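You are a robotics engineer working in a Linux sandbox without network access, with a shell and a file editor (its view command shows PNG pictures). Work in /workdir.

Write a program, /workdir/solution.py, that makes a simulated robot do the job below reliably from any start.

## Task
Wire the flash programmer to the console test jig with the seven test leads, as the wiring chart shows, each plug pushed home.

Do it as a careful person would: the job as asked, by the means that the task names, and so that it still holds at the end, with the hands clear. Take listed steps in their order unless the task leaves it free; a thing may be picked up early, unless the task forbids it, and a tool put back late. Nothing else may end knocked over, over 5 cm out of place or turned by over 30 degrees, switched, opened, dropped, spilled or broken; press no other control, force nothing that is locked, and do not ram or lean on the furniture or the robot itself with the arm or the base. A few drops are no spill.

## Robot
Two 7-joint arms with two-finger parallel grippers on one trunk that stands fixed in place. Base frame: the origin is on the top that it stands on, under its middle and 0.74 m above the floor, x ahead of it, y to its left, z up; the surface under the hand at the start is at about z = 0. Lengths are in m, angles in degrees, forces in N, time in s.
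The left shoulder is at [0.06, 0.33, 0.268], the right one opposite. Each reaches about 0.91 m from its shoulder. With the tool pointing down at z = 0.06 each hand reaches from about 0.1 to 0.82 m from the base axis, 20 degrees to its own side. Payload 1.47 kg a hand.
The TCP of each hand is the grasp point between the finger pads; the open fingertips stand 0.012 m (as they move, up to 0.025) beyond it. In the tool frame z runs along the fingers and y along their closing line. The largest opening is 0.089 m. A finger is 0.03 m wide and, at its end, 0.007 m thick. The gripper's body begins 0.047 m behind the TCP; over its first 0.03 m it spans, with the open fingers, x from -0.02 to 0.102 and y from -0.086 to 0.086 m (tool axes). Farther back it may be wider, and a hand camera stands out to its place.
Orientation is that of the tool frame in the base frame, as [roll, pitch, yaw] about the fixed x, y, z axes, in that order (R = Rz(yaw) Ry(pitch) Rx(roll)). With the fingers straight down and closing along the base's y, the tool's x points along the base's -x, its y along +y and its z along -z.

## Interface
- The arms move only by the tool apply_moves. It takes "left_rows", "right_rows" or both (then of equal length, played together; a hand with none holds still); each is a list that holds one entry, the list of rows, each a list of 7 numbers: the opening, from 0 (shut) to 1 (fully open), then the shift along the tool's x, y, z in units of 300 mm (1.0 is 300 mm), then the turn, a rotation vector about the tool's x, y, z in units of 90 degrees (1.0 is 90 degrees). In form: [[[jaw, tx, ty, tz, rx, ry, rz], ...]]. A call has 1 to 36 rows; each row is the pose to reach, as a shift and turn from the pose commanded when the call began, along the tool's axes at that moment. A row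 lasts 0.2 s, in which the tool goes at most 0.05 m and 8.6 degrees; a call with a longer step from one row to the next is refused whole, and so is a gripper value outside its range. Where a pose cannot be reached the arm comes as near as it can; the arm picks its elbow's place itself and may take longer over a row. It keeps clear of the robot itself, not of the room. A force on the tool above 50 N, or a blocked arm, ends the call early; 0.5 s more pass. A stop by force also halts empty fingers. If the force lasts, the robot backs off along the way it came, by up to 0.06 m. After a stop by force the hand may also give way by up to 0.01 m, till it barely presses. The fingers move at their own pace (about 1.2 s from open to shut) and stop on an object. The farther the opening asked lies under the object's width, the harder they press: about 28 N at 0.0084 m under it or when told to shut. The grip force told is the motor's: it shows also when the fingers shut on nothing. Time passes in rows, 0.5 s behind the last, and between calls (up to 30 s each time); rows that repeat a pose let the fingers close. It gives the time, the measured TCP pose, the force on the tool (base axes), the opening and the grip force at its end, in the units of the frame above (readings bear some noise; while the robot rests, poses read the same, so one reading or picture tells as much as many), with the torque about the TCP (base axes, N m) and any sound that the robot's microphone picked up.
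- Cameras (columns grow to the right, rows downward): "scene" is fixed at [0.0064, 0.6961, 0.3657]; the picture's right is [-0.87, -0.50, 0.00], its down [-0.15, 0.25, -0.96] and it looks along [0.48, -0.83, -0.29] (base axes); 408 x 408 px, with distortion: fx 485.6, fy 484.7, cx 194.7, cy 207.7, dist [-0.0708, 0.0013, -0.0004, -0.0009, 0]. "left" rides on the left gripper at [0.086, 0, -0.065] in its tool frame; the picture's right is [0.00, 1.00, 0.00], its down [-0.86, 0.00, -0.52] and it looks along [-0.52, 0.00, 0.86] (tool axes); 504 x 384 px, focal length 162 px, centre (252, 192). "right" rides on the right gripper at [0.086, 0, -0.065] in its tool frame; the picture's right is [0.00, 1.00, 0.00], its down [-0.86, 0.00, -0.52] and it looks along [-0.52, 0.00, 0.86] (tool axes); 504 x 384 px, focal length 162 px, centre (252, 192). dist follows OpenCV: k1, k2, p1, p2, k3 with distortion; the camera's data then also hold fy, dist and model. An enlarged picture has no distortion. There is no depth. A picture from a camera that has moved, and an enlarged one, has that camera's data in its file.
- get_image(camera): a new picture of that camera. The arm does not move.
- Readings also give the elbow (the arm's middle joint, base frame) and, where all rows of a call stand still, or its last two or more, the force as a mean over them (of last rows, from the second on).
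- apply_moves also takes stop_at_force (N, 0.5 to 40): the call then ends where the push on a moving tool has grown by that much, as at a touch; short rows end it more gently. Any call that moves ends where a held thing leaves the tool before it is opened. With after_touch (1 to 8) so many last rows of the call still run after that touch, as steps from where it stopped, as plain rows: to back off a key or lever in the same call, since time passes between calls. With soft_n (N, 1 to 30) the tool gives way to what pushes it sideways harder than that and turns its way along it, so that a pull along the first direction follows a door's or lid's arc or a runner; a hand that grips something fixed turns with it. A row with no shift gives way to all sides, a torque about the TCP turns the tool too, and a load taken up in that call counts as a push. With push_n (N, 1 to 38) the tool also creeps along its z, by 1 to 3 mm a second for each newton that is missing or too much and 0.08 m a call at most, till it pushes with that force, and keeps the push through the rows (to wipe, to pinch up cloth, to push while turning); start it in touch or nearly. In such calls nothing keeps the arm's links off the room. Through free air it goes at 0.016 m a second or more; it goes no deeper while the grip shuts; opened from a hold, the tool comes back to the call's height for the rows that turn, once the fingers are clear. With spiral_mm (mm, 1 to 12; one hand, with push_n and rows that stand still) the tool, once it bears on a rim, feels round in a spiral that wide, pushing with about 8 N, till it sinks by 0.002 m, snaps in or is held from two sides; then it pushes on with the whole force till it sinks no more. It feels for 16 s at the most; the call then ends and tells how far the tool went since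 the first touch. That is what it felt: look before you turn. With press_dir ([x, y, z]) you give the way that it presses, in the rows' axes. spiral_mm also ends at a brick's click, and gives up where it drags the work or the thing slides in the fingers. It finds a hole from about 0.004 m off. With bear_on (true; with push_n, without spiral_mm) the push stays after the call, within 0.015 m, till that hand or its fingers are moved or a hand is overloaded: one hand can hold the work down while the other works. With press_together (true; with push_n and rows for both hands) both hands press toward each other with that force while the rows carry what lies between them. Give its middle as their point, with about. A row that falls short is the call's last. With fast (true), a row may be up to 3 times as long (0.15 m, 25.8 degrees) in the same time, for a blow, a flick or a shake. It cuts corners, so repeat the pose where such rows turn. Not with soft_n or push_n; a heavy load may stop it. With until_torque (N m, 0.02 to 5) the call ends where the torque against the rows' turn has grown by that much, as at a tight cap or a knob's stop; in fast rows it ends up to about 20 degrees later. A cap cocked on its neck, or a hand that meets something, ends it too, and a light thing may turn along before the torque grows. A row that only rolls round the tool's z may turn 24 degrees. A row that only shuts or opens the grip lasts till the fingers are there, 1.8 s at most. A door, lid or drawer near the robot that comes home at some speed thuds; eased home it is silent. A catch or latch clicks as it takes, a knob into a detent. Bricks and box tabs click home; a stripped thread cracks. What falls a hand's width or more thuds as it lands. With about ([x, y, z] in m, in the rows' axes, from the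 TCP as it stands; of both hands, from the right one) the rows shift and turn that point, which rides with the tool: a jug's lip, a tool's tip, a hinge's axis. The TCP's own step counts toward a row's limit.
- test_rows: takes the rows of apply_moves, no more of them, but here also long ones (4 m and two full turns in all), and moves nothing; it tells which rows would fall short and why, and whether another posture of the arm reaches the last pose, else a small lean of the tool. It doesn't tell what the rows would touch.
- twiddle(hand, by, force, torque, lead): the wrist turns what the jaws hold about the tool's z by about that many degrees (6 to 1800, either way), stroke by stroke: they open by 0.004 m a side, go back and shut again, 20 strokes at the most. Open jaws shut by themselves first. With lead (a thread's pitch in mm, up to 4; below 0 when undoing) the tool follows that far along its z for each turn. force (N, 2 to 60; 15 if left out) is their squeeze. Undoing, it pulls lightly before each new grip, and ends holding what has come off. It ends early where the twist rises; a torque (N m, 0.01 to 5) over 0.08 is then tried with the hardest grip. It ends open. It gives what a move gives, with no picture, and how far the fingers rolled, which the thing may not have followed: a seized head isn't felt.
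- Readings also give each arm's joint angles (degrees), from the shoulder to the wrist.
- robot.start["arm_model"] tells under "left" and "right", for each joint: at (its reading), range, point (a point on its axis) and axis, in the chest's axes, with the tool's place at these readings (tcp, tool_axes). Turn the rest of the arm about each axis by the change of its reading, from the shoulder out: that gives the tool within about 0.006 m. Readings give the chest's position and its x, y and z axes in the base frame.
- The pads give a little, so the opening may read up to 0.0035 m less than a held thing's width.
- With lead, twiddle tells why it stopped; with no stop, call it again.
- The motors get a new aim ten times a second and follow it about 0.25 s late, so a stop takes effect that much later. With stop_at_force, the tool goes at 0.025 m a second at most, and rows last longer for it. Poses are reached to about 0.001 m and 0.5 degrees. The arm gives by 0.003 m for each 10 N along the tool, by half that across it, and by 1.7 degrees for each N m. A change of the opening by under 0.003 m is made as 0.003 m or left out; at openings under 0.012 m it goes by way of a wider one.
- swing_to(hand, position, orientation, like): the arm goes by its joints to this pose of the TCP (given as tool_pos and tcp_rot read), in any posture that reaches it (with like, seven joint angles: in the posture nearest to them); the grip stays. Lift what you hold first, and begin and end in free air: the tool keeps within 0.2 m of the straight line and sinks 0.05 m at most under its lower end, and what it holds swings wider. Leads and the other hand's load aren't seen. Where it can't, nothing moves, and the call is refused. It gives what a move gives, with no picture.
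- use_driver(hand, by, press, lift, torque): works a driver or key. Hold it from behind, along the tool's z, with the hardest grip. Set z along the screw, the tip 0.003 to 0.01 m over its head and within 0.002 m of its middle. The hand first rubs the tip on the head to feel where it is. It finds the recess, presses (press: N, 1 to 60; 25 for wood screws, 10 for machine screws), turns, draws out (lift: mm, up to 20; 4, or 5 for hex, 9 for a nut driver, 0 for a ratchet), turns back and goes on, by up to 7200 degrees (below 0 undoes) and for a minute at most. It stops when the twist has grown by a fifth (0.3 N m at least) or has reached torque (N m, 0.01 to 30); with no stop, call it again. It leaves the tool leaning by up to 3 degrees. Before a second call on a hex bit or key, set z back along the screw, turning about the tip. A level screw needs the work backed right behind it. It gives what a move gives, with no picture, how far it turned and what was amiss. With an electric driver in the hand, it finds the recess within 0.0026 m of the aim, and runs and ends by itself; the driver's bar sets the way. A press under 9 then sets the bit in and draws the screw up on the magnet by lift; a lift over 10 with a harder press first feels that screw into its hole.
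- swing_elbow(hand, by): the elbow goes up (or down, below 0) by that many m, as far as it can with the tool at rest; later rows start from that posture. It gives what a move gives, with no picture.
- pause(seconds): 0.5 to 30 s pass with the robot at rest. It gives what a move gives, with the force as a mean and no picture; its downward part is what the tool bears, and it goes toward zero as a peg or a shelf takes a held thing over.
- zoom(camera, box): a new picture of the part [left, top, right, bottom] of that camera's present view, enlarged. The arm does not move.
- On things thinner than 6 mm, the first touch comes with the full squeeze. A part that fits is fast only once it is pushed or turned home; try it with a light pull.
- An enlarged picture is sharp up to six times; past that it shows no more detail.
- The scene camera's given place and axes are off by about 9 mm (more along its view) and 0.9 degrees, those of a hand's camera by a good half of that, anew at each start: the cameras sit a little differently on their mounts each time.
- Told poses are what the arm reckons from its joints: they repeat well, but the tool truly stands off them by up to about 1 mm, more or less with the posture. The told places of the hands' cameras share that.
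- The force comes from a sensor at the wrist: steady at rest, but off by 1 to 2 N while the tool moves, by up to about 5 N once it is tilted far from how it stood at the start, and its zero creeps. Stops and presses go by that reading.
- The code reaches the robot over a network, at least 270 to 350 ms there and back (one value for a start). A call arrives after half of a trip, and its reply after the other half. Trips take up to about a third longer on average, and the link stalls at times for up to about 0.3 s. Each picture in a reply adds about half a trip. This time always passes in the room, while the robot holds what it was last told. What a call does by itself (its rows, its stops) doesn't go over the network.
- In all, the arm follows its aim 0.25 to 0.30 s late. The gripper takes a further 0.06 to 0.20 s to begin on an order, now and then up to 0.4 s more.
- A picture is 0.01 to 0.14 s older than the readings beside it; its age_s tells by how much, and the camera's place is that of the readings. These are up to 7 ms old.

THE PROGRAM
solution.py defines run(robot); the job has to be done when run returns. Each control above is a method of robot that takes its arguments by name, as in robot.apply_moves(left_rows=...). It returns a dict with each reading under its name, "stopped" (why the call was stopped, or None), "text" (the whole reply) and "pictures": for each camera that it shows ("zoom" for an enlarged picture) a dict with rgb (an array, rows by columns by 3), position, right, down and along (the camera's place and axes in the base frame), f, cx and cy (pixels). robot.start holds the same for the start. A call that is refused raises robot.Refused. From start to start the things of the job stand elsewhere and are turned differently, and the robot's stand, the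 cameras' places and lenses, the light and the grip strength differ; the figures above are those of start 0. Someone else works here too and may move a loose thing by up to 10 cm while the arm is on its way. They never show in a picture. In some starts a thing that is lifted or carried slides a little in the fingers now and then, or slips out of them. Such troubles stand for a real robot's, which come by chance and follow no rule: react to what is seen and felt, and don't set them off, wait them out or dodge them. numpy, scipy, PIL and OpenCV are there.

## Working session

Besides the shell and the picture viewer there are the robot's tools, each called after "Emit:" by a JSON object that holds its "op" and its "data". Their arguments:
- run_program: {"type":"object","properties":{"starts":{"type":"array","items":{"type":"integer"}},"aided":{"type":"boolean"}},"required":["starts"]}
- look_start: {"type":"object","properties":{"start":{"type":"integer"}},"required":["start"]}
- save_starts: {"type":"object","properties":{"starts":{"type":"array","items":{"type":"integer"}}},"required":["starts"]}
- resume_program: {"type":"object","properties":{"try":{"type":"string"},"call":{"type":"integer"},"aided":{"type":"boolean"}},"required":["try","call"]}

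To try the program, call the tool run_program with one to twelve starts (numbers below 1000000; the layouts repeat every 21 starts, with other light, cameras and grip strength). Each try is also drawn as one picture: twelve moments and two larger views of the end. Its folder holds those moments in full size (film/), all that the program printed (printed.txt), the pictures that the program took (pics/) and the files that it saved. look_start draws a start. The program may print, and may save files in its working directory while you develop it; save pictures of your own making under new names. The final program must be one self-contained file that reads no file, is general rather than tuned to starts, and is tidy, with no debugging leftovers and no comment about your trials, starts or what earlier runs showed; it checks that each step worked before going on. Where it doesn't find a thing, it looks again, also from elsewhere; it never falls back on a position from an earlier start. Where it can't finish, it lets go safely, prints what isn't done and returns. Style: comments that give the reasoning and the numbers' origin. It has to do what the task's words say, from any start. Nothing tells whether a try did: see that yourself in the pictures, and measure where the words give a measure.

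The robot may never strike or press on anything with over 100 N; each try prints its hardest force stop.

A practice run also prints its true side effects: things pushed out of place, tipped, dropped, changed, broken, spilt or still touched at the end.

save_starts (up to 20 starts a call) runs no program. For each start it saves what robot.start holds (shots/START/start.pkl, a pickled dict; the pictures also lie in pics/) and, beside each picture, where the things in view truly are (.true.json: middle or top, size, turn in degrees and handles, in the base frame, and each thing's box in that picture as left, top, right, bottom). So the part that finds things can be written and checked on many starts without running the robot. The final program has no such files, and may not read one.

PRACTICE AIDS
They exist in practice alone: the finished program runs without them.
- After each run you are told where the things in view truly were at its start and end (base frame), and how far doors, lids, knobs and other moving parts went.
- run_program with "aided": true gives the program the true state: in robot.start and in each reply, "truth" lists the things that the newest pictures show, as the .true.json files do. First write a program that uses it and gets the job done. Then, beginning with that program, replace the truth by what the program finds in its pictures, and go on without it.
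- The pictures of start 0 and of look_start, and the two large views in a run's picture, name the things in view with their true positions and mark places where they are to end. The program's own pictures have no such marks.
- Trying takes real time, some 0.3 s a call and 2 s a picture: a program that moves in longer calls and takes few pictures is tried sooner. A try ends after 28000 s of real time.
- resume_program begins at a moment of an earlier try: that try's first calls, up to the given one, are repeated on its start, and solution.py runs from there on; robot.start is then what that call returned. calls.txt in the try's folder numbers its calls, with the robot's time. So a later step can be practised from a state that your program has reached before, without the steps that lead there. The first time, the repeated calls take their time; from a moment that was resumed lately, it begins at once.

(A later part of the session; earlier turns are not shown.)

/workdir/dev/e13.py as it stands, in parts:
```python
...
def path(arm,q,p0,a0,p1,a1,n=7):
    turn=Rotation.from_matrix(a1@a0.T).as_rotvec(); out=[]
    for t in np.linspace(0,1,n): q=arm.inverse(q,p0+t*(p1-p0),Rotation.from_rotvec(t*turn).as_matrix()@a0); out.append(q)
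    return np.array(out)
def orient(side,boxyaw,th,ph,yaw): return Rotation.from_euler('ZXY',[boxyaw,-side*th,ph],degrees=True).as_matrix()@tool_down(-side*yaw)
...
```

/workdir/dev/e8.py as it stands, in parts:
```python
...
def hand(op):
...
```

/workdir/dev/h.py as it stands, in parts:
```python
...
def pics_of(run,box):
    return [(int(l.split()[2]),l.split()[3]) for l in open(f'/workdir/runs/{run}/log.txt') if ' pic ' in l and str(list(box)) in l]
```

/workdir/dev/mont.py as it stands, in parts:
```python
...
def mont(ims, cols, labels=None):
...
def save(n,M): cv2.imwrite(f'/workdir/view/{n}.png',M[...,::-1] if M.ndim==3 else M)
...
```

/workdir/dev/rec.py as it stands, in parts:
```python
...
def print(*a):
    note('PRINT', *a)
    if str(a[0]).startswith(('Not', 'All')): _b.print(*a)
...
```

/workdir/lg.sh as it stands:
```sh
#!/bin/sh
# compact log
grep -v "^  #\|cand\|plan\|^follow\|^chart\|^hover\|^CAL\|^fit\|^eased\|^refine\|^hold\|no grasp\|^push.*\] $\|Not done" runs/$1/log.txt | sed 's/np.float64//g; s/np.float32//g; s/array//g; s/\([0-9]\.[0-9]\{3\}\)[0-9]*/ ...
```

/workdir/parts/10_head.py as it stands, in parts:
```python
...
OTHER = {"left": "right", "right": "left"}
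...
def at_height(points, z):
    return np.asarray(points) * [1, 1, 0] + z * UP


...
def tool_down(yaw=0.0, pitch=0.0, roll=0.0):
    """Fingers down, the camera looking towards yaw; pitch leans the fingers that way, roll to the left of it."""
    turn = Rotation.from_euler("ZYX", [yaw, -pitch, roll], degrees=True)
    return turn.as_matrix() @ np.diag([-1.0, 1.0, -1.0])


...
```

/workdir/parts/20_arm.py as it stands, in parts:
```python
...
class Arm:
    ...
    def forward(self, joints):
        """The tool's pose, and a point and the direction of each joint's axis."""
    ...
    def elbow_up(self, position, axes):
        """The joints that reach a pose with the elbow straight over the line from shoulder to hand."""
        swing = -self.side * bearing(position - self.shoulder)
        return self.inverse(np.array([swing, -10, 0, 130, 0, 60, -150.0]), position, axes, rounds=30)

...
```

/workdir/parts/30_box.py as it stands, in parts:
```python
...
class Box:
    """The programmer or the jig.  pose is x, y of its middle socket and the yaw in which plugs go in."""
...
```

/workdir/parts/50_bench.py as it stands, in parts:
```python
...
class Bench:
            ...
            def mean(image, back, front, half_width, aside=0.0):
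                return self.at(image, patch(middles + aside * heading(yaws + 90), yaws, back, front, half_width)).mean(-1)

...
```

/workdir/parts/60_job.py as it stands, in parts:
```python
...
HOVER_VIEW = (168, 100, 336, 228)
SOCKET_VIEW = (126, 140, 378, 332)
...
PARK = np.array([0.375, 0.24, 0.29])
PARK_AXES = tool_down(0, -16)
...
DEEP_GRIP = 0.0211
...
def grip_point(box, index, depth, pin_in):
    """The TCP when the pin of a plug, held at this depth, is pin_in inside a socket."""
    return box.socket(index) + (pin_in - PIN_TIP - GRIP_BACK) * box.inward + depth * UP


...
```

```bash
cd /workdir; grep -v "^  #\|^T" runs/016_start1/log.txt | sed 's/  */ /g' | cut -c1-220; grep "^T" runs/016_start1/log.txt | head -25 | cut -c1-170; grep "swing" runs/016_start1/log.txt | grep "#" | cut -c1-50
```

```text
swing left [0.5402 0.1526 0.2887] [ 2. -15. 11. 140. -86. 1. -69.] [0.03 0.32 0.56] None
swing left [0.2921 0.2396 0.1296] [ -46. -15. 58. 142. -162. -45. 39.] [0.06 0.27 0.56] None
go (0.27, 0.27, 0.095) 90 0 left [0.2692 0.2706 0.0952] [ -62. -20. 66. 150. -153. -42. 71.] [0.07 0.24 0.55] None
go (0.22, 0.33, 0.095) 90 0 left [0.2202 0.329 0.0952] [ -54. -26. 41. 161. -155. -42. 54.] [0.03 0.23 0.55] None
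go (0.22, 0.33, 0.045) 90 0 left [0.2202 0.3309 0.0445] [ -62. -13. 51. 162. -158. -28. 59.] [0.08 0.28 0.56] None
go (0.22, 0.33, 0.09) 90 0 left [0.2201 0.3294 0.0898] [ -55. -25. 42. 161. -154. -41. 54.] [0.04 0.24 0.55] None
go (0.15, 0.19, 0.095) 100 0 left [0.1488 0.1908 0.096 ] [ -1. -26. 43. 160. -153. -43. 118.] [-0.04 0.29 0.55] None
go (0.15, 0.19, 0.045) 100 0 left [0.1509 0.1896 0.045 ] [ -12. -13. 58. 161. -156. -29. 124.] [0.03 0.28 0.56] None
go (0.15, 0.19, 0.09) 100 0 left [0.1493 0.1906 0.0897] [ -1. -25. 44. 161. -153. -41. 119.] [-0.03 0.29 0.55] None
go (0.42, 0.0, 0.09) 0 0 left [ 0.4189 -0.0015 0.0901] [-115. -46. 141. 82. -149. -62. 20.] [0.19 0.13 0.44] None
go (0.42, 0.0, 0.052) 0 0 left [0.4199 0.0003 0.0525] [-115. -50. 142. 84. -146. -58. 18.] [0.2 0.12 0.43] None
go (0.42, 0.0, 0.09) 0 0 left [ 0.4202 -0.0009 0.09 ] [-114. -47. 139. 83. -147. -62. 19.] [0.19 0.12 0.44] None
go (0.38, 0.3, 0.09) -8 0 left [0.3784 0.3001 0.0903] [-131. -17. 129. 128. -160. -43. -23.] [0.17 0.27 0.54] None
go (0.38, 0.3, 0.052) -8 0 left [0.3795 0.2999 0.0517] [-136. -22. 133. 129. -153. -38. -31.] [0.19 0.26 0.53] None
go (0.38, 0.3, 0.14) -8 0 left [0.3806 0.3008 0.1404] [-119. -14. 117. 124. -164. -51. -20.] [0.15 0.27 0.55] None
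swing left [0.5403 0.1526 0.2882] [ 1. -15. 11. 140. -83. 0. -72.] [0.03 0.32 0.56] None
park left [0.3747 0.2396 0.29 ] [ 17. -16. -4. 122. 3. 90. -166.] [0.03 0.34 0.56] None
swing right [ 0.54 -0.1535 0.2889] [ 1. -15. 12. 140. -83. 0. -72.] [ 0.03 -0.32 0.56] None
swing right [ 0.2922 -0.2397 0.129 ] [ -46. -14. 59. 142. -163. -45. 40.] [ 0.06 -0.27 0.56] None
go (0.27, 0.27, 0.095) 90 0 right [ 0.2695 -0.2702 0.0952] [ -63. -20. 66. 150. -152. -42. 70.] [ 0.06 -0.23 0.55] None
go (0.22, 0.33, 0.095) 90 0 right [ 0.22 -0.3297 0.0952] [ -55. -26. 41. 161. -155. -42. 53.] [ 0.04 -0.23 0.55] None
go (0.22, 0.33, 0.045) 90 0 right [ 0.2206 -0.3297 0.0447] [ -62. -14. 52. 162. -157. -28. 58.] [ 0.08 -0.28 0.56] None
go (0.22, 0.33, 0.09) 90 0 right [ 0.22 -0.3308 0.0901] [ -56. -25. 42. 161. -154. -41. 53.] [ 0.04 -0.24 0.55] None
go (0.15, 0.19, 0.095) 100 0 right [ 0.1503 -0.1895 0.0947] [ -1. -26. 45. 160. -153. -42. 120.] [-0.03 -0.29 0.55] None
go (0.15, 0.19, 0.045) 100 0 right [ 0.1493 -0.1903 0.0451] [ -10. -14. 57. 162. -155. -29. 124.] [ 0.02 -0.28 0.56] None
go (0.15, 0.19, 0.09) 100 0 right [ 0.1506 -0.19 0.0899] [ -3. -25. 46. 160. -152. -41. 118.] [-0.03 -0.29 0.55] None
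go (0.42, 0.0, 0.09) 0 0 right [ 0.4199 -0.0003 0.0906] [-115. -46. 141. 83. -148. -62. 20.] [ 0.19 -0.13 0.44] None
go (0.42, 0.0, 0.052) 0 0 right [ 0.4205 -0.0004 0.0522] [-115. -50. 141. 84. -146. -58. 18.] [ 0.2 -0.12 0.43] None
go (0.42, 0.0, 0.09) 0 0 right [0.4201 0.0005 0.0896] [-115. -47. 140. 83. -148. -62. 20.] [ 0.19 -0.12 0.44] None
go (0.38, 0.3, 0.09) -8 0 right [ 0.3801 -0.3005 0.0907] [-131. -18. 128. 128. -160. -43. -24.] [ 0.17 -0.27 0.54] None
go (0.38, 0.3, 0.052) -8 0 right [ 0.3805 -0.3002 0.0515] [-136. -23. 132. 129. -152. -39. -32.] [ 0.19 -0.26 0.52] None
go (0.38, 0.3, 0.14) -8 0 right [ 0.3801 -0.2994 0.1405] [-119. -14. 117. 124. -164. -51. -19.] [ 0.15 -0.27 0.55] None
swing right [ 0.5407 -0.1532 0.2887] [ 0. -15. 12. 140. -83. 0. -72.] [ 0.03 -0.32 0.56] None
park right [ 0.3747 -0.2396 0.29 ] [ 18. -16. -4. 122. 3. 90. -166.] [ 0.03 -0.34 0.56] None
T -20 0.1700 'every row is in reach'
T -20 0.1500 'every row is in reach'
T -20 0.1350 "left hand would fall short: row 2 (row 2: the arm would meet the robot's body; short by 0.027 m and 0.0 degrees; no clear posture reaches the last pose from
T -20 0.1200 "left hand would fall short: row 1, 2 (row 1: the arm would meet the robot's body; short by 0.046 m and 0.0 degrees; no clear posture reaches the last pose f
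T -20 0.1050 "left hand would fall short: row 1, 2 (row 1: the arm would meet the robot's body; short by 0.047 m and 0.0 degrees; no clear posture reaches the last pose f
T 0 0.1700 'every row is in reach'
T 0 0.1500 'every row is in reach'
T 0 0.1350 "left hand would fall short: row 2 (row 2: the arm would meet the robot's body; short by 0.03 m and 0.0 degrees; no clear posture reaches the last pose from he
T 0 0.1200 "left hand would fall short: row 1, 2 (row 1: the arm would meet the robot's body; short by 0.022 m and 0.0 degrees; no clear posture reaches the last pose fro
T 0 0.1050 "left hand would fall short: row 1, 2 (row 1: the arm would meet the robot's body; short by 0.039 m and 0.0 degrees; no clear posture reaches the last pose fro
T 30 0.1700 'every row is in reach'
T 30 0.1500 'every row is in reach'
T 30 0.1350 "left hand would fall short: row 1 (row 1: the arm would meet the robot's body; short by 0.012 m and 0.0 degrees; another posture of the arm reaches the last 
T 30 0.1200 "left hand would fall short: row 1, 2 (row 1: the arm would meet the robot's body; short by 0.024 m and 0.0 degrees; no clear posture reaches the last pose fr
T 30 0.1050 "left hand would fall short: row 1, 2 (row 1: the arm would meet the robot's body; short by 0.04 m and 0.0 degrees; no clear posture reaches the last pose fro
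T 60 0.1700 "left hand would fall short: row 2 (row 2: the arm would meet the robot's body; short by 0.01 m and 0.0 degrees; another posture of the arm reaches the last p
T 60 0.1500 "left hand would fall short: row 1 (row 1: the arm would meet the robot's body; short by 0.026 m and 0.0 degrees; another posture of the arm reaches the last 
T 60 0.1350 "left hand would fall short: row 1 (row 1: the arm would meet the robot's body; short by 0.038 m and 0.0 degrees; another posture of the arm reaches the last 
T 60 0.1200 "left hand would fall short: row 1, 2 (row 1: the arm would meet the robot's body; short by 0.047 m and 0.0 degrees; another posture of the arm reaches the la
T 60 0.1050 "left hand would fall short: row 1, 2 (row 1: the arm would meet the robot's body; short by 0.07 m and 0.0 degrees; no clear posture reaches the last pose fro
T 80 0.1700 "left hand would fall short: row 2 (row 2: the arm would meet the robot's body; short by 0.03 m and 0.0 degrees; another posture of the arm reaches the last p
T 80 0.1500 "left hand would fall short: row 1 (row 1: the arm would meet the robot's body; short by 0.08 m and 0.0 degrees; another posture of the arm reaches the last p
T 80 0.1350 "left hand would fall short: row 1 (row 1: the arm would meet the robot's body; short by 0.086 m and 0.0 degrees; another posture of the arm reaches the last 
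T 80 0.1200 "left hand would fall short: row 1, 2 (row 1: the arm would meet the robot's body; short by 0.096 m and 0.0 degrees; no clear posture reaches the last pose fr
T 80 0.1050 "left hand would fall short: row 1, 2 (row 1: the arm would meet the robot's body; short by 0.098 m and 0.0 degrees; no clear posture reaches the last pose fr
  #1 swing l t=2.0 real=2 cpu 0.0 [0.3752, 0.2395,
  #2 swing r t=3.5 real=3 cpu 0.0 [0.3749, -0.2401
  #3 swing l t=6.7 real=7 cpu 0.0 [0.5402, 0.1526,
  #4 swing l t=9.9 real=11 cpu 0.0 [0.2921, 0.2396
  #43 swing l t=53.2 real=63 cpu 0.0 [0.5403, 0.15
  #44 swing l t=56.4 real=66 cpu 0.0 [0.3747, 0.23
  #45 swing r t=59.5 real=70 cpu 0.0 [0.54, -0.153
  #46 swing r t=62.8 real=74 cpu 0.0 [0.2922, -0.2
  #85 swing r t=106.9 real=132 cpu 0.0 [0.5407, -0
  #86 swing r t=110.0 real=136 cpu 0.0 [0.3747, -0
```

```bash
cd /workdir && cat > dev/e17.py <<'E'
from dev.fl import *
from dev.e13 import orient,path
def capsule(a,b,r):
    rs=np.random.RandomState(0); d=rs.randn(150,3); d/=np.linalg.norm(d,axis=1)[:,None]
    return (np.linspace(a,b,max(2,int(np.linalg.norm(b-a)/0.015)))[:,None]+r*d).reshape(-1,3)
def links(arm,q):
    t,a,P_,D=arm.forward(q)
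    return np.vstack([capsule(P_[4]-0.05*D[5],P_[4]+0.05*D[5],0.042),capsule(P_[3],P_[4],0.06),capsule(t-0.2*a[:,2],t-0.26*a[:,2],0.042)])
F,B=hand(0); PL=np.vstack(hand(0.019))
for hp,pose,idx in (('left',(0.455,0.055,0),6),('left',(0.405,0.205,0),6),('right',(0.39,-0.043,-7),0),('right',(0.38,-0.165,8.7),0)):
    a=j.arms[hp]; h=j.arms[OTHER[hp]]; box=Box('x',pose); tcp=grip_point(box,idx,DEEP_GRIP,0.014); ax=tool_down(box.yaw)
    qf,e=ik(a,tcp,ax,-1,np.array([-115,-45,140,85,-148,-58,18.]),lim=148); qn=a.elbow_up(tcp,ax)
    Th=cKDTree(tcp+PL@ax.T); Tf=cKDTree(links(a,qf)); Tn=cKDTree(links(a,qn)); print(hp,pose,np.round(qf))
    for th,ph,yaw,xh in ((45,10,-90,0.06),(48,12,-90,0.06),(50,15,-90,0.055),(50,15,-100,0.06),(50,15,-80,0.06),(52,10,-90,0.06)):
        A_=orient(h.side,box.yaw,th,ph,yaw); inb=-h.side*box.rightward
        f=F@A_.T; low=f[f[:,2]<f[:,2].min()+0.003].mean(0); low[2]=f[:,2].min()
        spot=at_height(box.pose,0.055)+0.104*inb+xh*box.inward-low
        pp=PARK*[1,h.side,1]; q=path(h,h.elbow_up(pp,PARK_AXES),pp,PARK_AXES,spot,A_)[-1]
        b=spot+B@A_.T; pts=np.vstack([spot+f,b]); al=np.vstack([pts,links(h,q)])
        px=box.pose[0]+(0 if hp=='left' else 0.01); lo=al[al[:,2]<0.29]
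        print('  ',th,ph,yaw,xh,'hand',Th.query(al)[0].min().round(3),'flipped',Tf.query(al)[0].min().round(3),'normal',Tn.query(al)[0].min().round(3),'above',(b[:,2].min()-0.055).round(3),'chart',((px+0.10+0.577*lo[:,2]-lo[:,0])*0.866).min().round(3),np.round(q),(low@A_).round(3))
E
python -m dev.e17
```

```text
left (0.455, 0.055, 0) [-103.  -79.  100.   74. -104.  -84.    4.]
   45 10 -90 0.06 hand 0.011 flipped 0.008 normal 0.047 above 0.041 chart 0.031 [  16.   26.   -1.  115.   60.   57. -121.] [-0.017  0.003  0.025]
   48 12 -90 0.06 hand 0.015 flipped 0.018 normal 0.05 above 0.037 chart 0.028 [  15.   28.   -1.  113.   61.   61. -123.] [-0.017  0.003  0.025]
   50 15 -90 0.055 hand 0.016 flipped 0.023 normal 0.051 above 0.034 chart 0.029 [  14.   30.   -2.  111.   60.   65. -124.] [-0.017  0.003  0.024]
   50 15 -100 0.06 hand 0.017 flipped 0.028 normal 0.072 above 0.031 chart 0.023 [  15.   31.   -2.  110.   60.   66. -114.] [-0.017  0.006  0.024]
   50 15 -80 0.06 hand 0.018 flipped 0.024 normal 0.041 above 0.035 chart 0.028 [  14.   30.   -1.  110.   60.   65. -134.] [-0.017  0.002  0.024]
   52 10 -90 0.06 hand 0.015 flipped 0.023 normal 0.049 above 0.033 chart 0.029 [  14.   28.   -1.  115.   66.   61. -129.] [-0.017  0.003  0.024]
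left (0.405, 0.205, 0) [-91. -81.  90. 121. -98. -86. -31.]
   45 10 -90 0.06 hand 0.011 flipped 0.034 normal 0.047 above 0.041 chart 0.031 [  27.   29.   10.  112.   66.   42. -112.] [-0.017  0.003  0.025]
   48 12 -90 0.06 hand 0.015 flipped 0.038 normal 0.05 above 0.037 chart 0.028 [  26.   30.    9.  111.   68.   46. -115.] [-0.017  0.003  0.025]
   50 15 -90 0.055 hand 0.016 flipped 0.039 normal 0.051 above 0.034 chart 0.029 [  25.   31.    8.  110.   68.   51. -117.] [-0.017  0.003  0.024]
   50 15 -100 0.06 hand 0.017 flipped 0.043 normal 0.072 above 0.031 chart 0.023 [  25.   32.    8.  109.   67.   51. -106.] [-0.017  0.006  0.024]
   50 15 -80 0.06 hand 0.018 flipped 0.041 normal 0.041 above 0.035 chart 0.028 [  24.   32.    9.  109.   67.   51. -126.] [-0.017  0.002  0.024]
   52 10 -90 0.06 hand 0.015 flipped 0.042 normal 0.049 above 0.033 chart 0.029 [  25.   30.    9.  113.   75.   46. -123.] [-0.017  0.003  0.024]
right (0.39, -0.043, -7) [-91. -92.  84.  87. -88. -96.   9.]
   45 10 -90 0.06 hand 0.011 flipped 0.002 normal 0.047 above 0.041 chart 0.026 [  17.   21.   -0.  122.   57.   58. -125.] [-0.017 -0.003  0.025]
   48 12 -90 0.06 hand 0.015 flipped 0.013 normal 0.051 above 0.037 chart 0.023 [  16.   23.   -1.  120.   58.   63. -127.] [-0.017 -0.003  0.025]
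   50 15 -90 0.055 hand 0.016 flipped 0.022 normal 0.051 above 0.034 chart 0.022 [  15.   25.   -1.  118.   57.   67. -128.] [-0.017 -0.003  0.024]
   50 15 -100 0.06 hand 0.017 flipped 0.025 normal 0.072 above 0.031 chart 0.017 [  15.   26.   -1.  117.   57.   67. -118.] [-0.017 -0.006  0.024]
   50 15 -80 0.06 hand 0.018 flipped 0.024 normal 0.041 above 0.035 chart 0.021 [  15.   26.   -1.  117.   57.   67. -138.] [-0.017 -0.002  0.024]
   52 10 -90 0.06 hand 0.015 flipped 0.025 normal 0.049 above 0.033 chart 0.024 [  15.   23.   -1.  122.   63.   64. -133.] [-0.017 -0.003  0.024]
right (0.38, -0.165, 8.7) [-82. -80.  90. 123. -98. -85. -33.]
   45 10 -90 0.06 hand 0.011 flipped 0.037 normal 0.047 above 0.041 chart 0.058 [  26.   17.   10.  129.   80.   36. -119.] [-0.017 -0.003  0.025]
   48 12 -90 0.06 hand 0.015 flipped 0.04 normal 0.05 above 0.037 chart 0.056 [  25.   19.    9.  128.   82.   41. -123.] [-0.017 -0.003  0.025]
   50 15 -90 0.055 hand 0.016 flipped 0.041 normal 0.051 above 0.034 chart 0.056 [  24.   20.    8.  128.   81.   45. -124.] [-0.017 -0.003  0.024]
   50 15 -100 0.06 hand 0.017 flipped 0.044 normal 0.072 above 0.031 chart 0.051 [  24.   20.    8.  127.   80.   45. -114.] [-0.017 -0.006  0.024]
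   50 15 -80 0.06 hand 0.018 flipped 0.042 normal 0.042 above 0.035 chart 0.055 [  24.   20.    8.  127.   80.   45. -134.] [-0.017 -0.002  0.024]
   52 10 -90 0.06 hand 0.015 flipped 0.043 normal 0.049 above 0.033 chart 0.057 [  25.   18.    9.  130.   90.   42. -131.] [-0.017 -0.003  0.024]
```

```bash
cd /workdir && cat > dev/e18.py <<'E'
from dev.h import *
ims=[];lab=[]
for r in sorted(glob.glob('runs/01[0-5]_*')):
    r=r[5:]
    if not os.path.exists(f'runs/{r}/log.txt'): continue
    ks=pics_of(r,(126,40,378,232))
    print(r,ks)
    if r.startswith('015') or r.startswith('014'):
      for k,h in ks:
        try: ims+= [P(r,k-1)['rgb'],P(r,k)['rgb']]; lab+=[r[4:],k]
        except Exception as e: print(e)
print(len(ims),ims[0].shape if ims else '')
if ims: save('a',mont([cv2.resize(i,(480,366)) for i in ims[:8]],4,lab))
E
python -m dev.e18 | grep -v "\[\]"
```

```text
013_start0 [(1, 'right'), (2, 'right')]
015_start12 [(122, 'left'), (124, 'right')]
4 (384, 504, 3)
```

```bash
cd /workdir && cat > dev/e18.py <<'E'
from dev.h import *
r='015_start12'
ims=[P(r,k)['rgb'] for k in (121,122,123,124)]
r='015_start0'; ks=pics_of(r,SOCKET_VIEW); print(ks)
ims+=[P(r,ks[i][0])['rgb'] for i in (7,-1)]
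save('a',mont(ims,3))
E
python -m dev.e18; ./lg.sh 015_start12 90 | sed 's/MOVED? [a-z]* 0.[0-4][0-9]* \[[^]]*\]//g; s/!!: the [a-z]* elbow would swing out too far/ELB/g' | cut -c1-170 | head -34
```

```text
[(14, 'left'), (18, 'right'), (25, 'left'), (29, 'right'), (33, 'right'), (40, 'left'), (44, 'left'), (48, 'left'), (55, 'right'), (70, 'right'), (74, 'right'), (78, 'right'), (82, 'right'), (97, 'right'), (101, 'right'), (117, 'left')]

S0 home 0 connect right [ 0.297 -0.396] yaw=252.0 'red' e0:0.005 SNAP ELB 
S1 home 1 connect left [0.428 0.036] yaw=42.0 roll=-10 depth=0.023 'red' ELB 
S2 home 1 connect left [0.429 0.036 ] yaw=42.0 roll=-10 depth=0.023 'red' e1:0.004 SNAP 
S3 home 2 connect left [0.405 0.224 ] yaw=90.0 'blue' e5:0.005 SNAP 
S4 home 3 connect left [0.379 0.14 ] yaw=78.0 'orange' e2:0.007 SNAP 
S5 home 4 draw right [ 0.391 -0.141] -82.496 [0.24 0.04 ] 'orange' cable 0.878 [ 0.389 -0.141] -82.496 
S6 home 4 connect left [0.335 0.138] yaw=60.0 'black' e0:0.004 !!: the plug did not snap into the programmer put down yaw=30.0 depth=0.023 0.838 
S7 home 4 connect left [0.38 0.140] yaw=6.0 'black' e0:0.007 SNAP 
S8 home 5 draw left [0.221 0.088 ] -96.0 [0.26 0.1 ] 'orange' cable 0.805 [0.222 0.087] 84.000 !!: the left hand met something on its way down 
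S9 home 5 draw left [0.363 0.127 ] 27.999 [ 0.25 -0.05 ] 'black' cable 0.887 [0.360 0.131] 34.000  
S10 home 5 connect right [ 0.326 -0.096] yaw=324.0 depth=0.023 flat=False_ 'orange' !!: the right hand met something on its way down  
S11 home 5 draw left [0.191 0.060] -108.703 [0.26 0.13 ] 'orange' cable 0.690 [0.191 0.060] 74.296  
S12 home 5 draw right [ 0.250 -0.053] -45.0 [0.24 0.05 ] 'blue' cable 0.882 [ 0.25 -0.054] -45.000  
S13 home 5 draw left [0.309 0.106 ] -46.501 [ 0.14 -0.01 ] 'black' cable 0.825 [0.310 0.106] 130.499  
S14 home 5 draw right [ 0.394 -0.056] -18.798 [ 0.33 -0.02 ] 'blue' cable 0.558 [ 0.392 -0.061] 185.201 MOVED? programmer 0.931 [-0.067 -0.028 21. ] 
S15 home 5 draw right [ 0.339 -0.021] -55.841 [ 0.28 -0.03 ] 'blue' cable 0.819 [ 0.339 -0.021] -73.841 MOVED? programmer 0.920 [ -0.021 0.005 -12. ] 
S16 home 5 draw right [ 0.305 -0.010] -17.420 [ 0.25 -0.03 ] 'blue' cable 0.715 [ 0.302 -0.022] 156.579 
S17 home 5 connect right [ 0.346 -0.13 ] yaw=318.0 'black' e2:0.005 SNAP ELB 
S18 home 6 draw right [0.243 0.018] 55.501 [ 0.27 -0.15 ] 'orange' cable 0.904 [0.246 0.016] 232.501  MOVED? jig 0.663 [ 0.002 -0.000 -1.5 ] 
S19 home 6 draw right [ 0.257 -0.099] -81.496 [ 0.21 -0.11 ] 'orange' cable 0.924 [ 0.262 -0.098] -96.496  MOVED? jig 0.677 [ 0.002 -0.000 -1.5 ] 
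S20 home 6 connect right [ 0.293 -0.273] yaw=288.0 'white' e5:0.007 SNAP ELB  
S21 home 7 draw right [ 0.342 -0.231] -36.000 [0.17 0. ] 'white' cable 0.850 [ 0.342 -0.232] -36.000  MOVED? jig 0.816 [ -0.033 0.022 -27. ] 
S22 home 7 connect right [ 0.320 -0.105] yaw=342.0 depth=0.023 'orange' e4:0.007 ELB put down yaw=-30.0 depth=0.023 0.907  
S23 home 7 connect right [ 0.311 -0.166 ] yaw=336.0 'orange' e4:0.007 ELB put down yaw=-30.0 depth=0.023 0.885  
S24 home 7 connect right [ 0.326 -0.141 ] yaw=342.0 'orange' e4:0.007 ELB put down yaw=-30.0 depth=0.023 0.881  
S25 home 7 connect right [ 0.306 -0.171 ] yaw=330.0 'orange' e4:0.000 e4:0.000 e4:0.007 ELB put down yaw=-30.0 depth=0.023 0.882  
S26 home 7 connect right [ 0.327 -0.141 ] yaw=348.0 'orange' e4:0.007 ELB put down yaw=-30.0 depth=0.023 0.884  
S27 home 7 draw left [ 0.161 -0.009] 85.501 [ 0.16 -0.05 ] 'yellow' cable 0.849 [ 0.159 -0.009] 85.501  
S28 home 7 connect left [0.196 0.099] yaw=72.0 'yellow' !!: the programmer is not where it was put down yaw=30.0 depth=0.023 0.654  
S29 home 7 draw left [0.269 0.022] -17.266 [0.19 0.08 ] 'white' cable 0.387 [0.267 0.017] 156.733 !!: the left hand met something on its way down  
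S30 home 7 draw left [0.286 0.018] -15.000 [0.2 0.06 ] 'white' cable 0.497 [0.284 0.010] 159.000 !!: the left hand met something on its way down  
S31 home 7 connect left [0.260 0.12 ] yaw=30.0 'yellow' !!: the programmer is not where it was put down yaw=30.0 depth=0.023 0.577  
S32 home 7 
```

View /workdir/view/a.png

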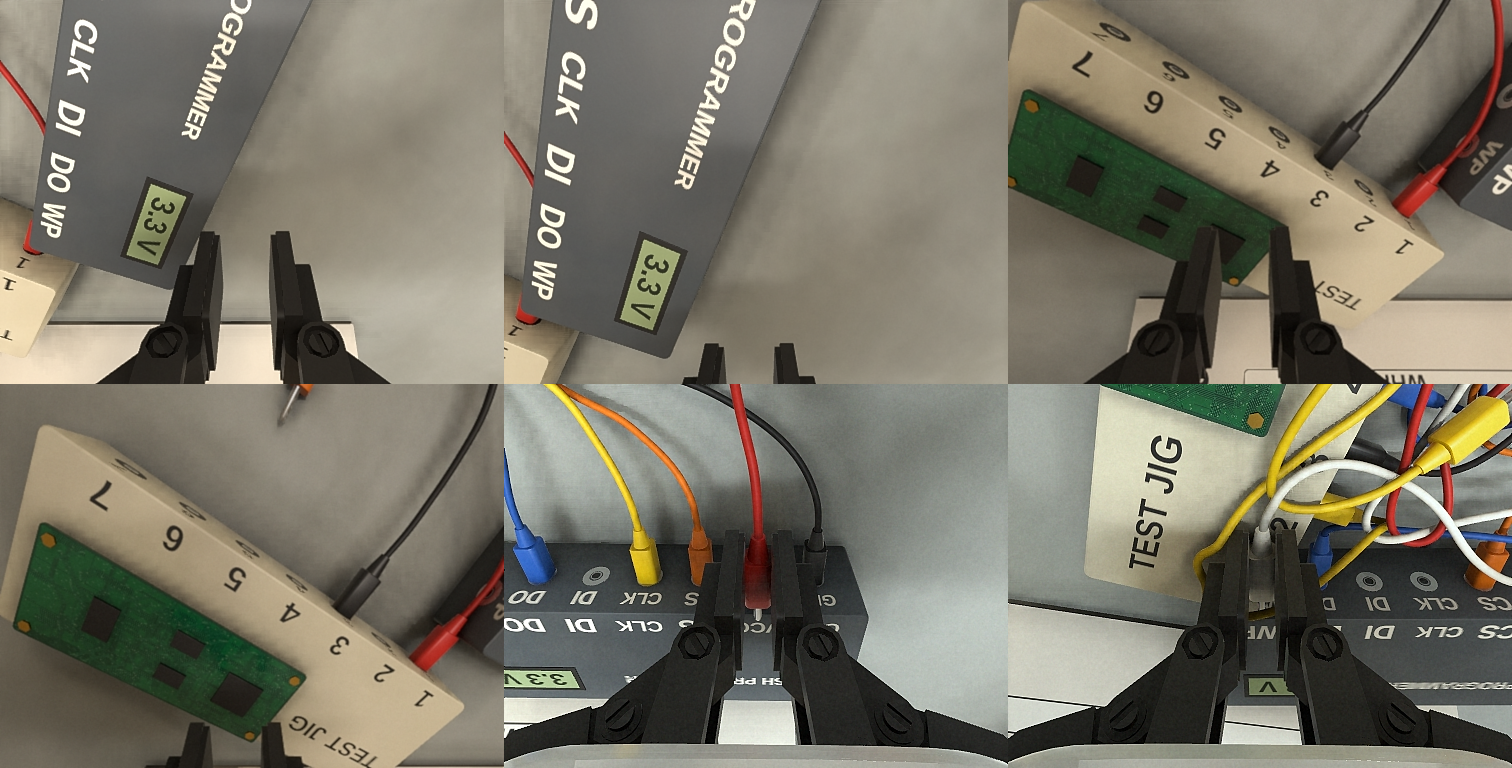

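```bash
cd /workdir && grep -oh "heard[^]']*" runs/*/log.txt | sort | uniq -c | sort -rn | head; grep -oh "stopped[^]']*" runs/01*/log.txt | sed 's/[0-9.]\+/N/g' | cut -c1-120 | sort | uniq -c | sort -rn | head; grep -h "^hover" runs/01[2-5]*/log.txt | sed 's/np.float32//g' | awk -F'[()]' '{printf "%.2f ", $3}' | tr ' ' '\n' | sort | uniq -c | awk '{printf "%s:%s ", $2,$1}'; echo; grep -h "^entry" runs/01[45]*/log.txt | awk '{printf "%s/%.0f ", $3*1000, $4*1000}'; echo; sed -n '/SURVEY 7/,/SURVEY 8/p' runs/015_start0/log.txt | grep -v cand | cut -c1-150
```

```text
     50 heard: snap
     16 heard: pop
     29 stopped in row N (right hand): the force on the tool changed by as much as was asked; the commanded pose now l
     24 stopped in row N (left hand): the force on the tool changed by as much as was asked; the commanded pose now l
     13 stopped in row N (right hand): the arm was blocked (forearm on something outside); the commanded pose is now t
      7 stopped in row N (right hand): the arm was blocked (forearm on something outside); the commanded pose is now the measure
      7 stopped in row N (left hand): the force on the tool changed by as much as was asked; the commanded pose now li
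      6 stopped in row N (right hand): the force on the tool changed by as much as was asked; the commanded pose now 
      4 stopped)
      4 stopped in row N (right hand): the held thing left the tool; the commanded pose is now the measured one
      4 stopped (right hand): the arm was blocked (forearm on something outside); the commanded pose is now the measur
      2 stopped in row N (right hand): the arm was blocked; the commanded pose is now the measured one
0.00:2 0.29:1 0.65:1 0.67:1 0.76:2 0.77:1 0.79:1 0.80:1 0.81:1 0.82:3 0.83:1 0.84:3 0.87:1 0.89:1 0.91:1 0.92:1 0.93:1 0.94:1 0.95:1 0.96:1 0.97:5 0.98:2 0.99:9 1.00:39 
1/6 1/7 1/6 1/7 1/8 1/7 1/7 1/7 1/5 1/6 1/7 1/7 1/7 1/7 1/3 3.5/6 1/3 3.5/5 1/8 1/5 1/7 1/1 3.5/1 -1.5/5 1/7 1/6 1/7 1/6 1/6 1/7 1/7 1/7 1/7 1/7 1/7 1/7 1/6 1/5 1/5 1/8 1/5 1/7 1/5 1/7 1/7 1/7 1/8 1/0 3.5/0 -1.5/7 1/7 1/7 1/8 1/5 1/6 1/-0 3.5/-0 -1.5/-0 6/-0 1/5 1/1 3.5/1 -1.5/5 1/2 3.5/4 -1.5/1 6/1 1/2 3.5/4 1/2 3.5/5 1/2 3.5/4 1/1 3.5/4 1/7 1/6 1/6 1/6 1/6 1/6 1/7 
SURVEY 7 home 5
STEP connect left (array([0.3368, 0.16  , 0.0055]), Grasp(middle=array([0.3368, 0.16  , 0.0055]), yaw=np.float64(84.0), roll=0, depth=0.0211, flat=np.
  #136 apply l t=308.9 real=948 cpu 2.1 [0.338, 0.1687, 0.0945] [179.9, 0.1, -96.4] F [-0.4, -0.1, -0.2] w 0.0186 el 0.3149 j7 -73.6000 
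  #137 pic 39 left [168, 100, 336, 228] cpu 0.0
hover [(np.float32(0.6535969), array([0.3362, 0.163 , 0.0055]), np.float64(84.0))]
fit [0.3361 0.1599 0.0055] 86.5723
  #138 apply l t=313.9 real=956 cpu 0.2 [0.336, 0.1514, 0.0265] [-179.8, -0.3, -93.3] F [0.0, 0.0, 0.2] w 0.0186 el 0.3019 j7 -61.1000 
  #139 apply l t=316.0 real=960 cpu 0.0 [0.336, 0.1515, 0.0265] [-179.8, -0.3, -93.3] F [-0.06, 0.07, 0.22] w 0.0106 el 0.3019 j7 -61.1000 
  #140 apply l t=320.2 real=980 cpu 0.0 [0.4091, 0.1451, 0.0866] [179.5, 0.0, -180.0] F [-0.1, 0.2, -0.2] w 0.0110 el 0.3051 j7 -151.4000 
  #141 pic 40 left [126, 140, 378, 332] cpu 0.0
refine programmer [-0.      0.0002  0.084 ] 5 0.1573
  #142 apply l t=323.4 real=992 cpu 0.1 [0.4141, 0.1461, 0.0525] [-179.8, -0.2, -180.0] F [0.1, -0.1, -0.2] w 0.0110 el 0.3000 j7 -150.7000 
  #143 apply l t=326.2 real=1004 cpu 0.0 [0.4282, 0.1451, 0.0512] [-179.8, -0.5, 179.9] F [-3.97, -0.74, -0.79] w 0.0110 el 0.2991 j7 -151.1000 
entry 0 0.0010 0.0070 0.0005 0.0001 [-3.97 -0.74 -0.79]
  #144 apply r t=330.4 real=1017 cpu 0.0 [0.4897, -0.0038, 0.0867] [146.0, -10.3, -147.8] F [0.1, 0.3, 0.3] w 0.0000 el -0.4229 j7 -159.7000 
  #145 apply r t=333.4 real=1023 cpu 0.0 [0.4869, -0.0071, 0.0789] [145.2, -8.5, -147.9] F [0.8, -1.08, 21.34] w 0.0000 el -0.4341 j7 -160.3000 
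hold [-0.0033 -0.0028 -0.0085] [ 0.8  -1.08 21.34] [-0.3189 -0.2414 -1.    ]
  #146 apply l t=336.1 real=1035 cpu 0.0 [0.4351, 0.1453, 0.0516] [179.9, -1.3, 179.8] F [-11.15, 0.2, -2.21] w 0.0106 el 0.2978 j7 -151.5000 ['heard:
push 0.0100 0.0139 [-11.15   0.2   -2.21] snap
  #147 apply l t=338.0 real=1042 cpu 0.0 [0.4348, 0.1453, 0.0511] [-179.8, -0.3, 180.0] F [0.22, -0.75, -3.93] w 0.0106 el 0.2981 j7 -151.1000 
eased 0.0136 [ 0.22 -0.75 -3.93] 
  #148 apply l t=339.7 real=1047 cpu 0.0 [0.4349, 0.1453, 0.0514] [-179.8, -0.2, 180.0] F [-0.16, 0.05, -0.35] w 0.0186 el 0.2981 j7 -150.9000 
  #149 apply r t=341.7 real=1051 cpu 0.0 [0.4823, -0.0591, 0.1122] [146.0, -10.2, -147.8] F [-0.3, 0.3, 0.3] w 0.0000 el -0.4659 j7 -161.3000 
  #150 apply r t=344.2 real=1056 cpu 0.0 [0.3741, -0.2397, 0.2899] [179.8, -15.9, 179.8] F [-0.1, 0.4, -0.1] w 0.0000 el -0.5060 j7 -134.8000 
  #151 apply l t=347.1 real=1061 cpu 0.0 [0.4343, 0.1453, 0.1401] [-179.7, 0.0, 180.0] F [-0.3, -0.1, -0.1] w 0.0186 el 0.3099 j7 -154.9000 
  #152 swing l t=349.0 real=1065 cpu 0.0 [0.3751, 0.2399, 0.2899] [180.0, -15.8, 179.9] F [-0.4, 0.6, -0.6] w 0.0186 el 0.3420 j7 -166.6000 
  #153 pic 41 left [88, 0, 416, 250] cpu 0.0
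  #154 pic 42 right [88, 0, 416, 250] cpu 0.0
follow programmer 0.9195
follow jig 0.6422
SURVEY 8 home 6
```

```bash
cd /workdir && for f in runs/01[0-5]*/log.txt; do awk -v f=$f '/^STEP/{s=$2" "$3} /held thing left|heard: pop/{print substr(f,6,12), s, $1,$2,$3,$4, (index($0,"pop")?"POP":"LEFT")}' $f; done; grep -h -B1 "^entry" runs/015_start0/log.txt | grep -A1 "apply r" | grep -v "^--" | cut -c1-130 | sed 's/real=[0-9]* cpu [0-9.]* //' | grep ^entry | head -14
```

```text
011_start0/l  #49 apply r t=84.1 LEFT
011_start0/l  <run_path>.Trouble: stopped in row LEFT
011_start10/  #47 apply l t=79.0 POP
011_start10/  #74 apply l t=123.8 POP
011_start12/  #48 apply r t=80.7 POP
011_start12/  #63 apply r t=105.8 LEFT
011_start12/  <run_path>.Trouble: stopped in row LEFT
011_start14/  #75 apply l t=135.9 POP
011_start2/l  #42 apply l t=73.1 POP
011_start2/l  #63 apply l t=111.2 POP
011_start3/l  #76 apply r t=130.3 POP
012_start10/  #39 apply l t=67.4 POP
014_start12/ connect left #60 apply l t=126.7 POP
014_start12/ connect left #102 apply l t=233.6 POP
015_start0/l draw right #235 apply r t=556.4 POP
015_start0/l draw left #244 apply l t=583.9 POP
015_start12/ draw left #173 apply l t=392.1 POP
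015_start12/ draw right #234 apply r t=565.3 POP
015_start12/ draw right #270 apply r t=661.7 POP
015_start12/ draw right #297 apply r t=731.6 POP
entry 4 0.0010 0.0069 0.0005 0.0006 [-3.29 -0.78 -0.93]
entry 3 0.0010 0.0064 -0.0000 0.0007 [ 2.3 -0.7 -1.3]
entry 2 0.0010 0.0069 0.0007 0.0000 [-3.11  0.35 -0.6 ]
entry 1 0.0010 0.0032 0.0006 0.0007 [-0.5  0.   0.7]
entry 1 0.0035 0.0057 0.0005 0.0014 [-4.79  0.5  -2.25]
entry 1 0.0010 0.0029 0.0008 0.0010 [-1.4  0.   0.4]
entry 1 0.0035 0.0053 0.0007 0.0015 [-5.66  1.23 -2.65]
entry 1 0.0010 0.0075 0.0003 0.0002 [-3.85  0.75  0.51]
entry 1 0.0010 0.0050 0.0005 0.0009 [-7.48  0.42  1.61]
entry 1 0.0010 0.0071 0.0005 0.0003 [-3.56 -0.36 -0.49]
entry 5 0.0010 0.0012 -0.0002 0.0014 [-1.9  0.9 -0.7]
entry 5 0.0035 0.0014 0.0004 0.0030 [-2.1  0.8 -0.3]
entry 5 -0.0015 0.0051 0.0004 -0.0042 [-4.81 -0.51 -3.73]
entry 5 0.0010 0.0070 0.0006 -0.0001 [-3.9  -0.84 -0.94]
```

```bash
cd /workdir && cat > dev/e19.py <<'E'
from dev.h import *
ims=[];lab=[]
for r in sorted(glob.glob('runs/01[45]_*')):
    r=r[5:]; lines=open(f'runs/{r}/log.txt').read().split('\n')
    for i,l in enumerate(lines):
        if l.startswith('STEP'): dep='S' if 'depth=0.0236' in l else 'D'; dep+='r' if 'roll=0,' not in l else ''
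        if ' pic ' in l and str(list(SOCKET_VIEW)) in l:
            es=[]
            for m in lines[i+1:]:
                if m.startswith('SURVEY'): break
                if m.startswith('entry'): es.append('%.0f'%(float(m.split()[3])*1000))
            if not es: continue
            try: im=P(r,int(l.split()[2]))['rgb']
            except Exception: continue
            if len(es)>1 or len(ims)<9: ims.append(cv2.resize(im[120:270,215:290],None,fx=2,fy=2)); lab.append(dep+' '+','.join(es))
save('a',mont(ims[:20],10,lab))
E
python -m dev.e19
```

```text
(no output)
```

View /workdir/view/a.png

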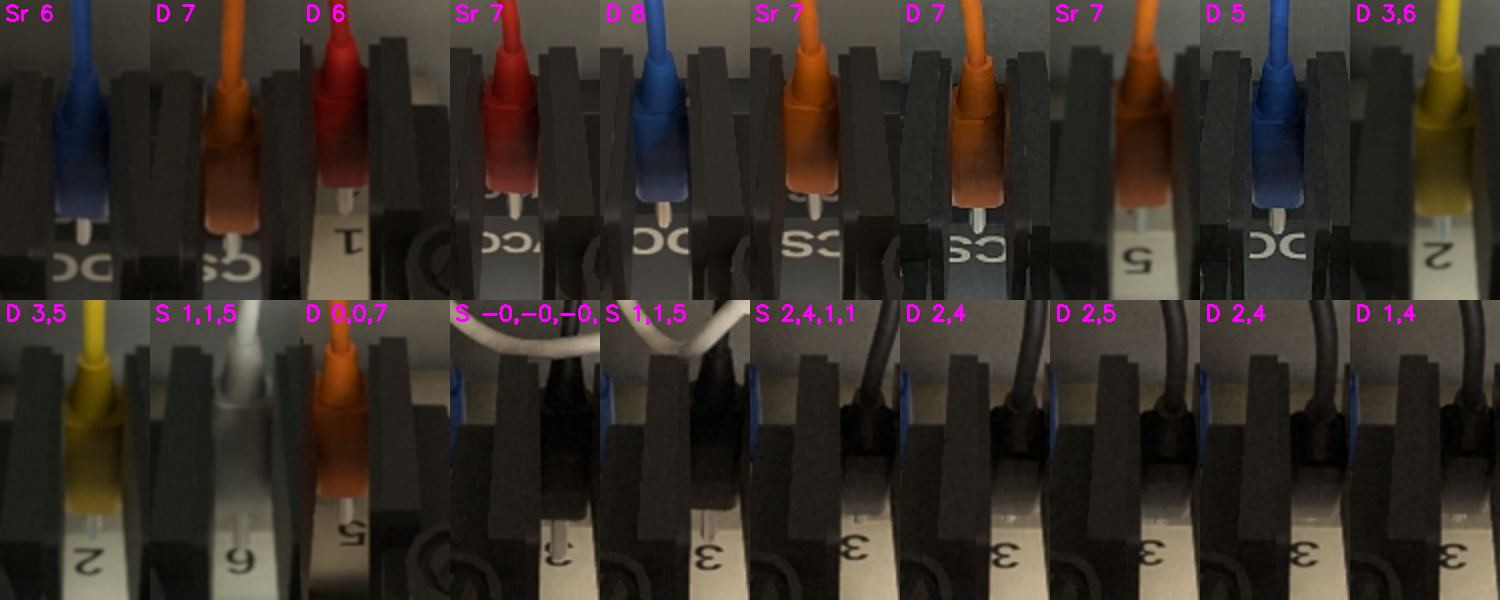

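```bash
cd /workdir && grep -c "^entry 2 0.0035" runs/015*/log.txt; for r in 015_start9 015_start3; do grep "^entry\|^push\|^eased\|^STEP\|^PRINT\|^put" runs/$r/log.txt | sed 's/np.float64//g; s/array//g; s/Grasp(middle=([^)]*), //' | cut -c1-120 | grep -A60 -m1 -B2 "^entry 2 0.0035" | head -56; done
```

```text
runs/015_start0/log.txt:0
runs/015_start1/log.txt:0
runs/015_start12/log.txt:0
runs/015_start3/log.txt:0
runs/015_start8/log.txt:7
runs/015_start9/log.txt:0
```

```bash
cd /workdir && for r in 015_start8; do grep "^entry\|^push\|^eased\|^STEP\|^PRINT\|^put" runs/$r/log.txt | sed 's/np.float64//g; s/array//g; s/Grasp(middle=([^)]*), //' | cut -c1-100 | grep -A60 -m1 -B2 "^entry 2 0.0035" | head -42; done; cat > dev/e19.py <<'E'
from dev.h import *
r='015_start8'; lines=open(f'runs/{r}/log.txt').read().split('\n'); ims=[]
for l in lines:
    if l.startswith('STEP'): cur=l
    if ' pic ' in l and str(list(HOVER_VIEW)) in l and 'black' in cur and 'connect right' in cur: ims.append(P(r,int(l.split()[2]))['rgb'][40:340,100:400])
save('a',mont(ims[:5],5))
E
python -m dev.e19
```

```text
STEP connect right (([ 0.2272, -0.0673,  0.0055]), yaw=(276.0), roll=0, depth=0.0236, flat=np.True_)
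entry 2 0.0010 -0.0003 0.0000 0.0009 [-2.  -0.4  0.4]
entry 2 0.0035 -0.0002 -0.0001 0.0037 [-2.3  0.1 -0.2]
entry 2 -0.0015 -0.0003 0.0001 -0.0006 [-2.5 -0.2  0. ]
entry 2 0.0060 -0.0003 0.0008 0.0063 [-2.8  0.   0.1]
PRINT Trying again: the pin did not find its socket in the jig
put down yaw=(-30.0), roll=0, depth=0.0236, flat=True) 0.7085
STEP connect right (([ 0.318 , -0.031 ,  0.0055]), yaw=(12.0), roll=0, depth=0.0211, flat=np.True_),
entry 4 0.0010 0.0051 0.0005 0.0004 [-6.4   0.03  0.15]
push 0.0100 0.0147 [-10.08   1.82  -4.8 ] snap
eased 0.0144 [-0.13  2.56 -2.99] 
STEP connect right (([ 0.2821, -0.1335,  0.0055]), yaw=(324.0), roll=0, depth=0.0236, flat=np.True_)
entry 2 0.0010 0.0008 0.0005 0.0007 [-1.8 -0.3 -0.9]
entry 2 0.0035 0.0008 0.0004 0.0043 [-2.3 -0.1 -0.6]
entry 2 -0.0015 0.0049 0.0002 -0.0028 [-7.68 -0.36  0.34]
push 0.0100 0.0091 [-21.6   -1.93   4.3 ] 
push 0.0130 0.0098 [-24.37  -1.99   3.8 ] 
push 0.0160 0.0111 [-28.39  -3.21   3.37] 
eased 0.0103 [-1.03  0.55 -1.15] 
PRINT Trying again: the plug did not snap into the jig
put down yaw=(-45.0), roll=0, depth=0.0236, flat=True) 0.7478
STEP connect right (([ 0.2915, -0.063 ,  0.0055]), yaw=(330.0), roll=0, depth=0.0236, flat=np.True_)
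entry 2 0.0010 0.0024 0.0002 0.0015 [-1.  -1.1  0.7]
entry 2 0.0035 0.0037 0.0004 0.0025 [-1.5 -0.3 -1.4]
entry 2 -0.0015 0.0008 -0.0003 -0.0018 [-2.3  0.5 -1.4]
entry 2 0.0060 0.0010 0.0004 0.0054 [-2.2  0.1 -0.4]
PRINT Trying again: the pin did not find its socket in the jig
put down yaw=(-30.0), roll=0, depth=0.0236, flat=True) 0.6861
STEP connect right (([ 0.2814, -0.1408,  0.0055]), yaw=(324.0), roll=0, depth=0.0211, flat=np.True_)
entry 2 0.0010 0.0020 -0.0005 0.0005 [-1.5 -0.2 -1.2]
entry 2 0.0035 0.0043 0.0004 0.0039 [-0.8  0.6 -1.3]
push 0.0100 0.0065 [-25.16  -2.91   4.59] 
push 0.0130 0.0067 [-29.52  -3.24   4.73] 
push 0.0160 0.0082 [-30.54  -3.76   3.47] 
eased 0.0071 [-0.66  0.99 -4.29] 
PRINT Trying again: the plug did not snap into the jig
put down yaw=(-30.0), roll=0, depth=0.0236, flat=True) 0.5636
STEP connect right (([ 0.2785, -0.1787,  0.0055]), yaw=(318.0), roll=0, depth=0.0211, flat=np.True_)
entry 2 0.0010 0.0015 0.0002 0.0009 [-1.8  0.  -1.1]
entry 2 0.0035 0.0046 0.0001 0.0036 [-1.9  0.6 -0.4]
push 0.0100 0.0063 [-26.72  -3.07   6.28] 
push 0.0130 0.0068 [-29.9   -2.81   4.47] 
```

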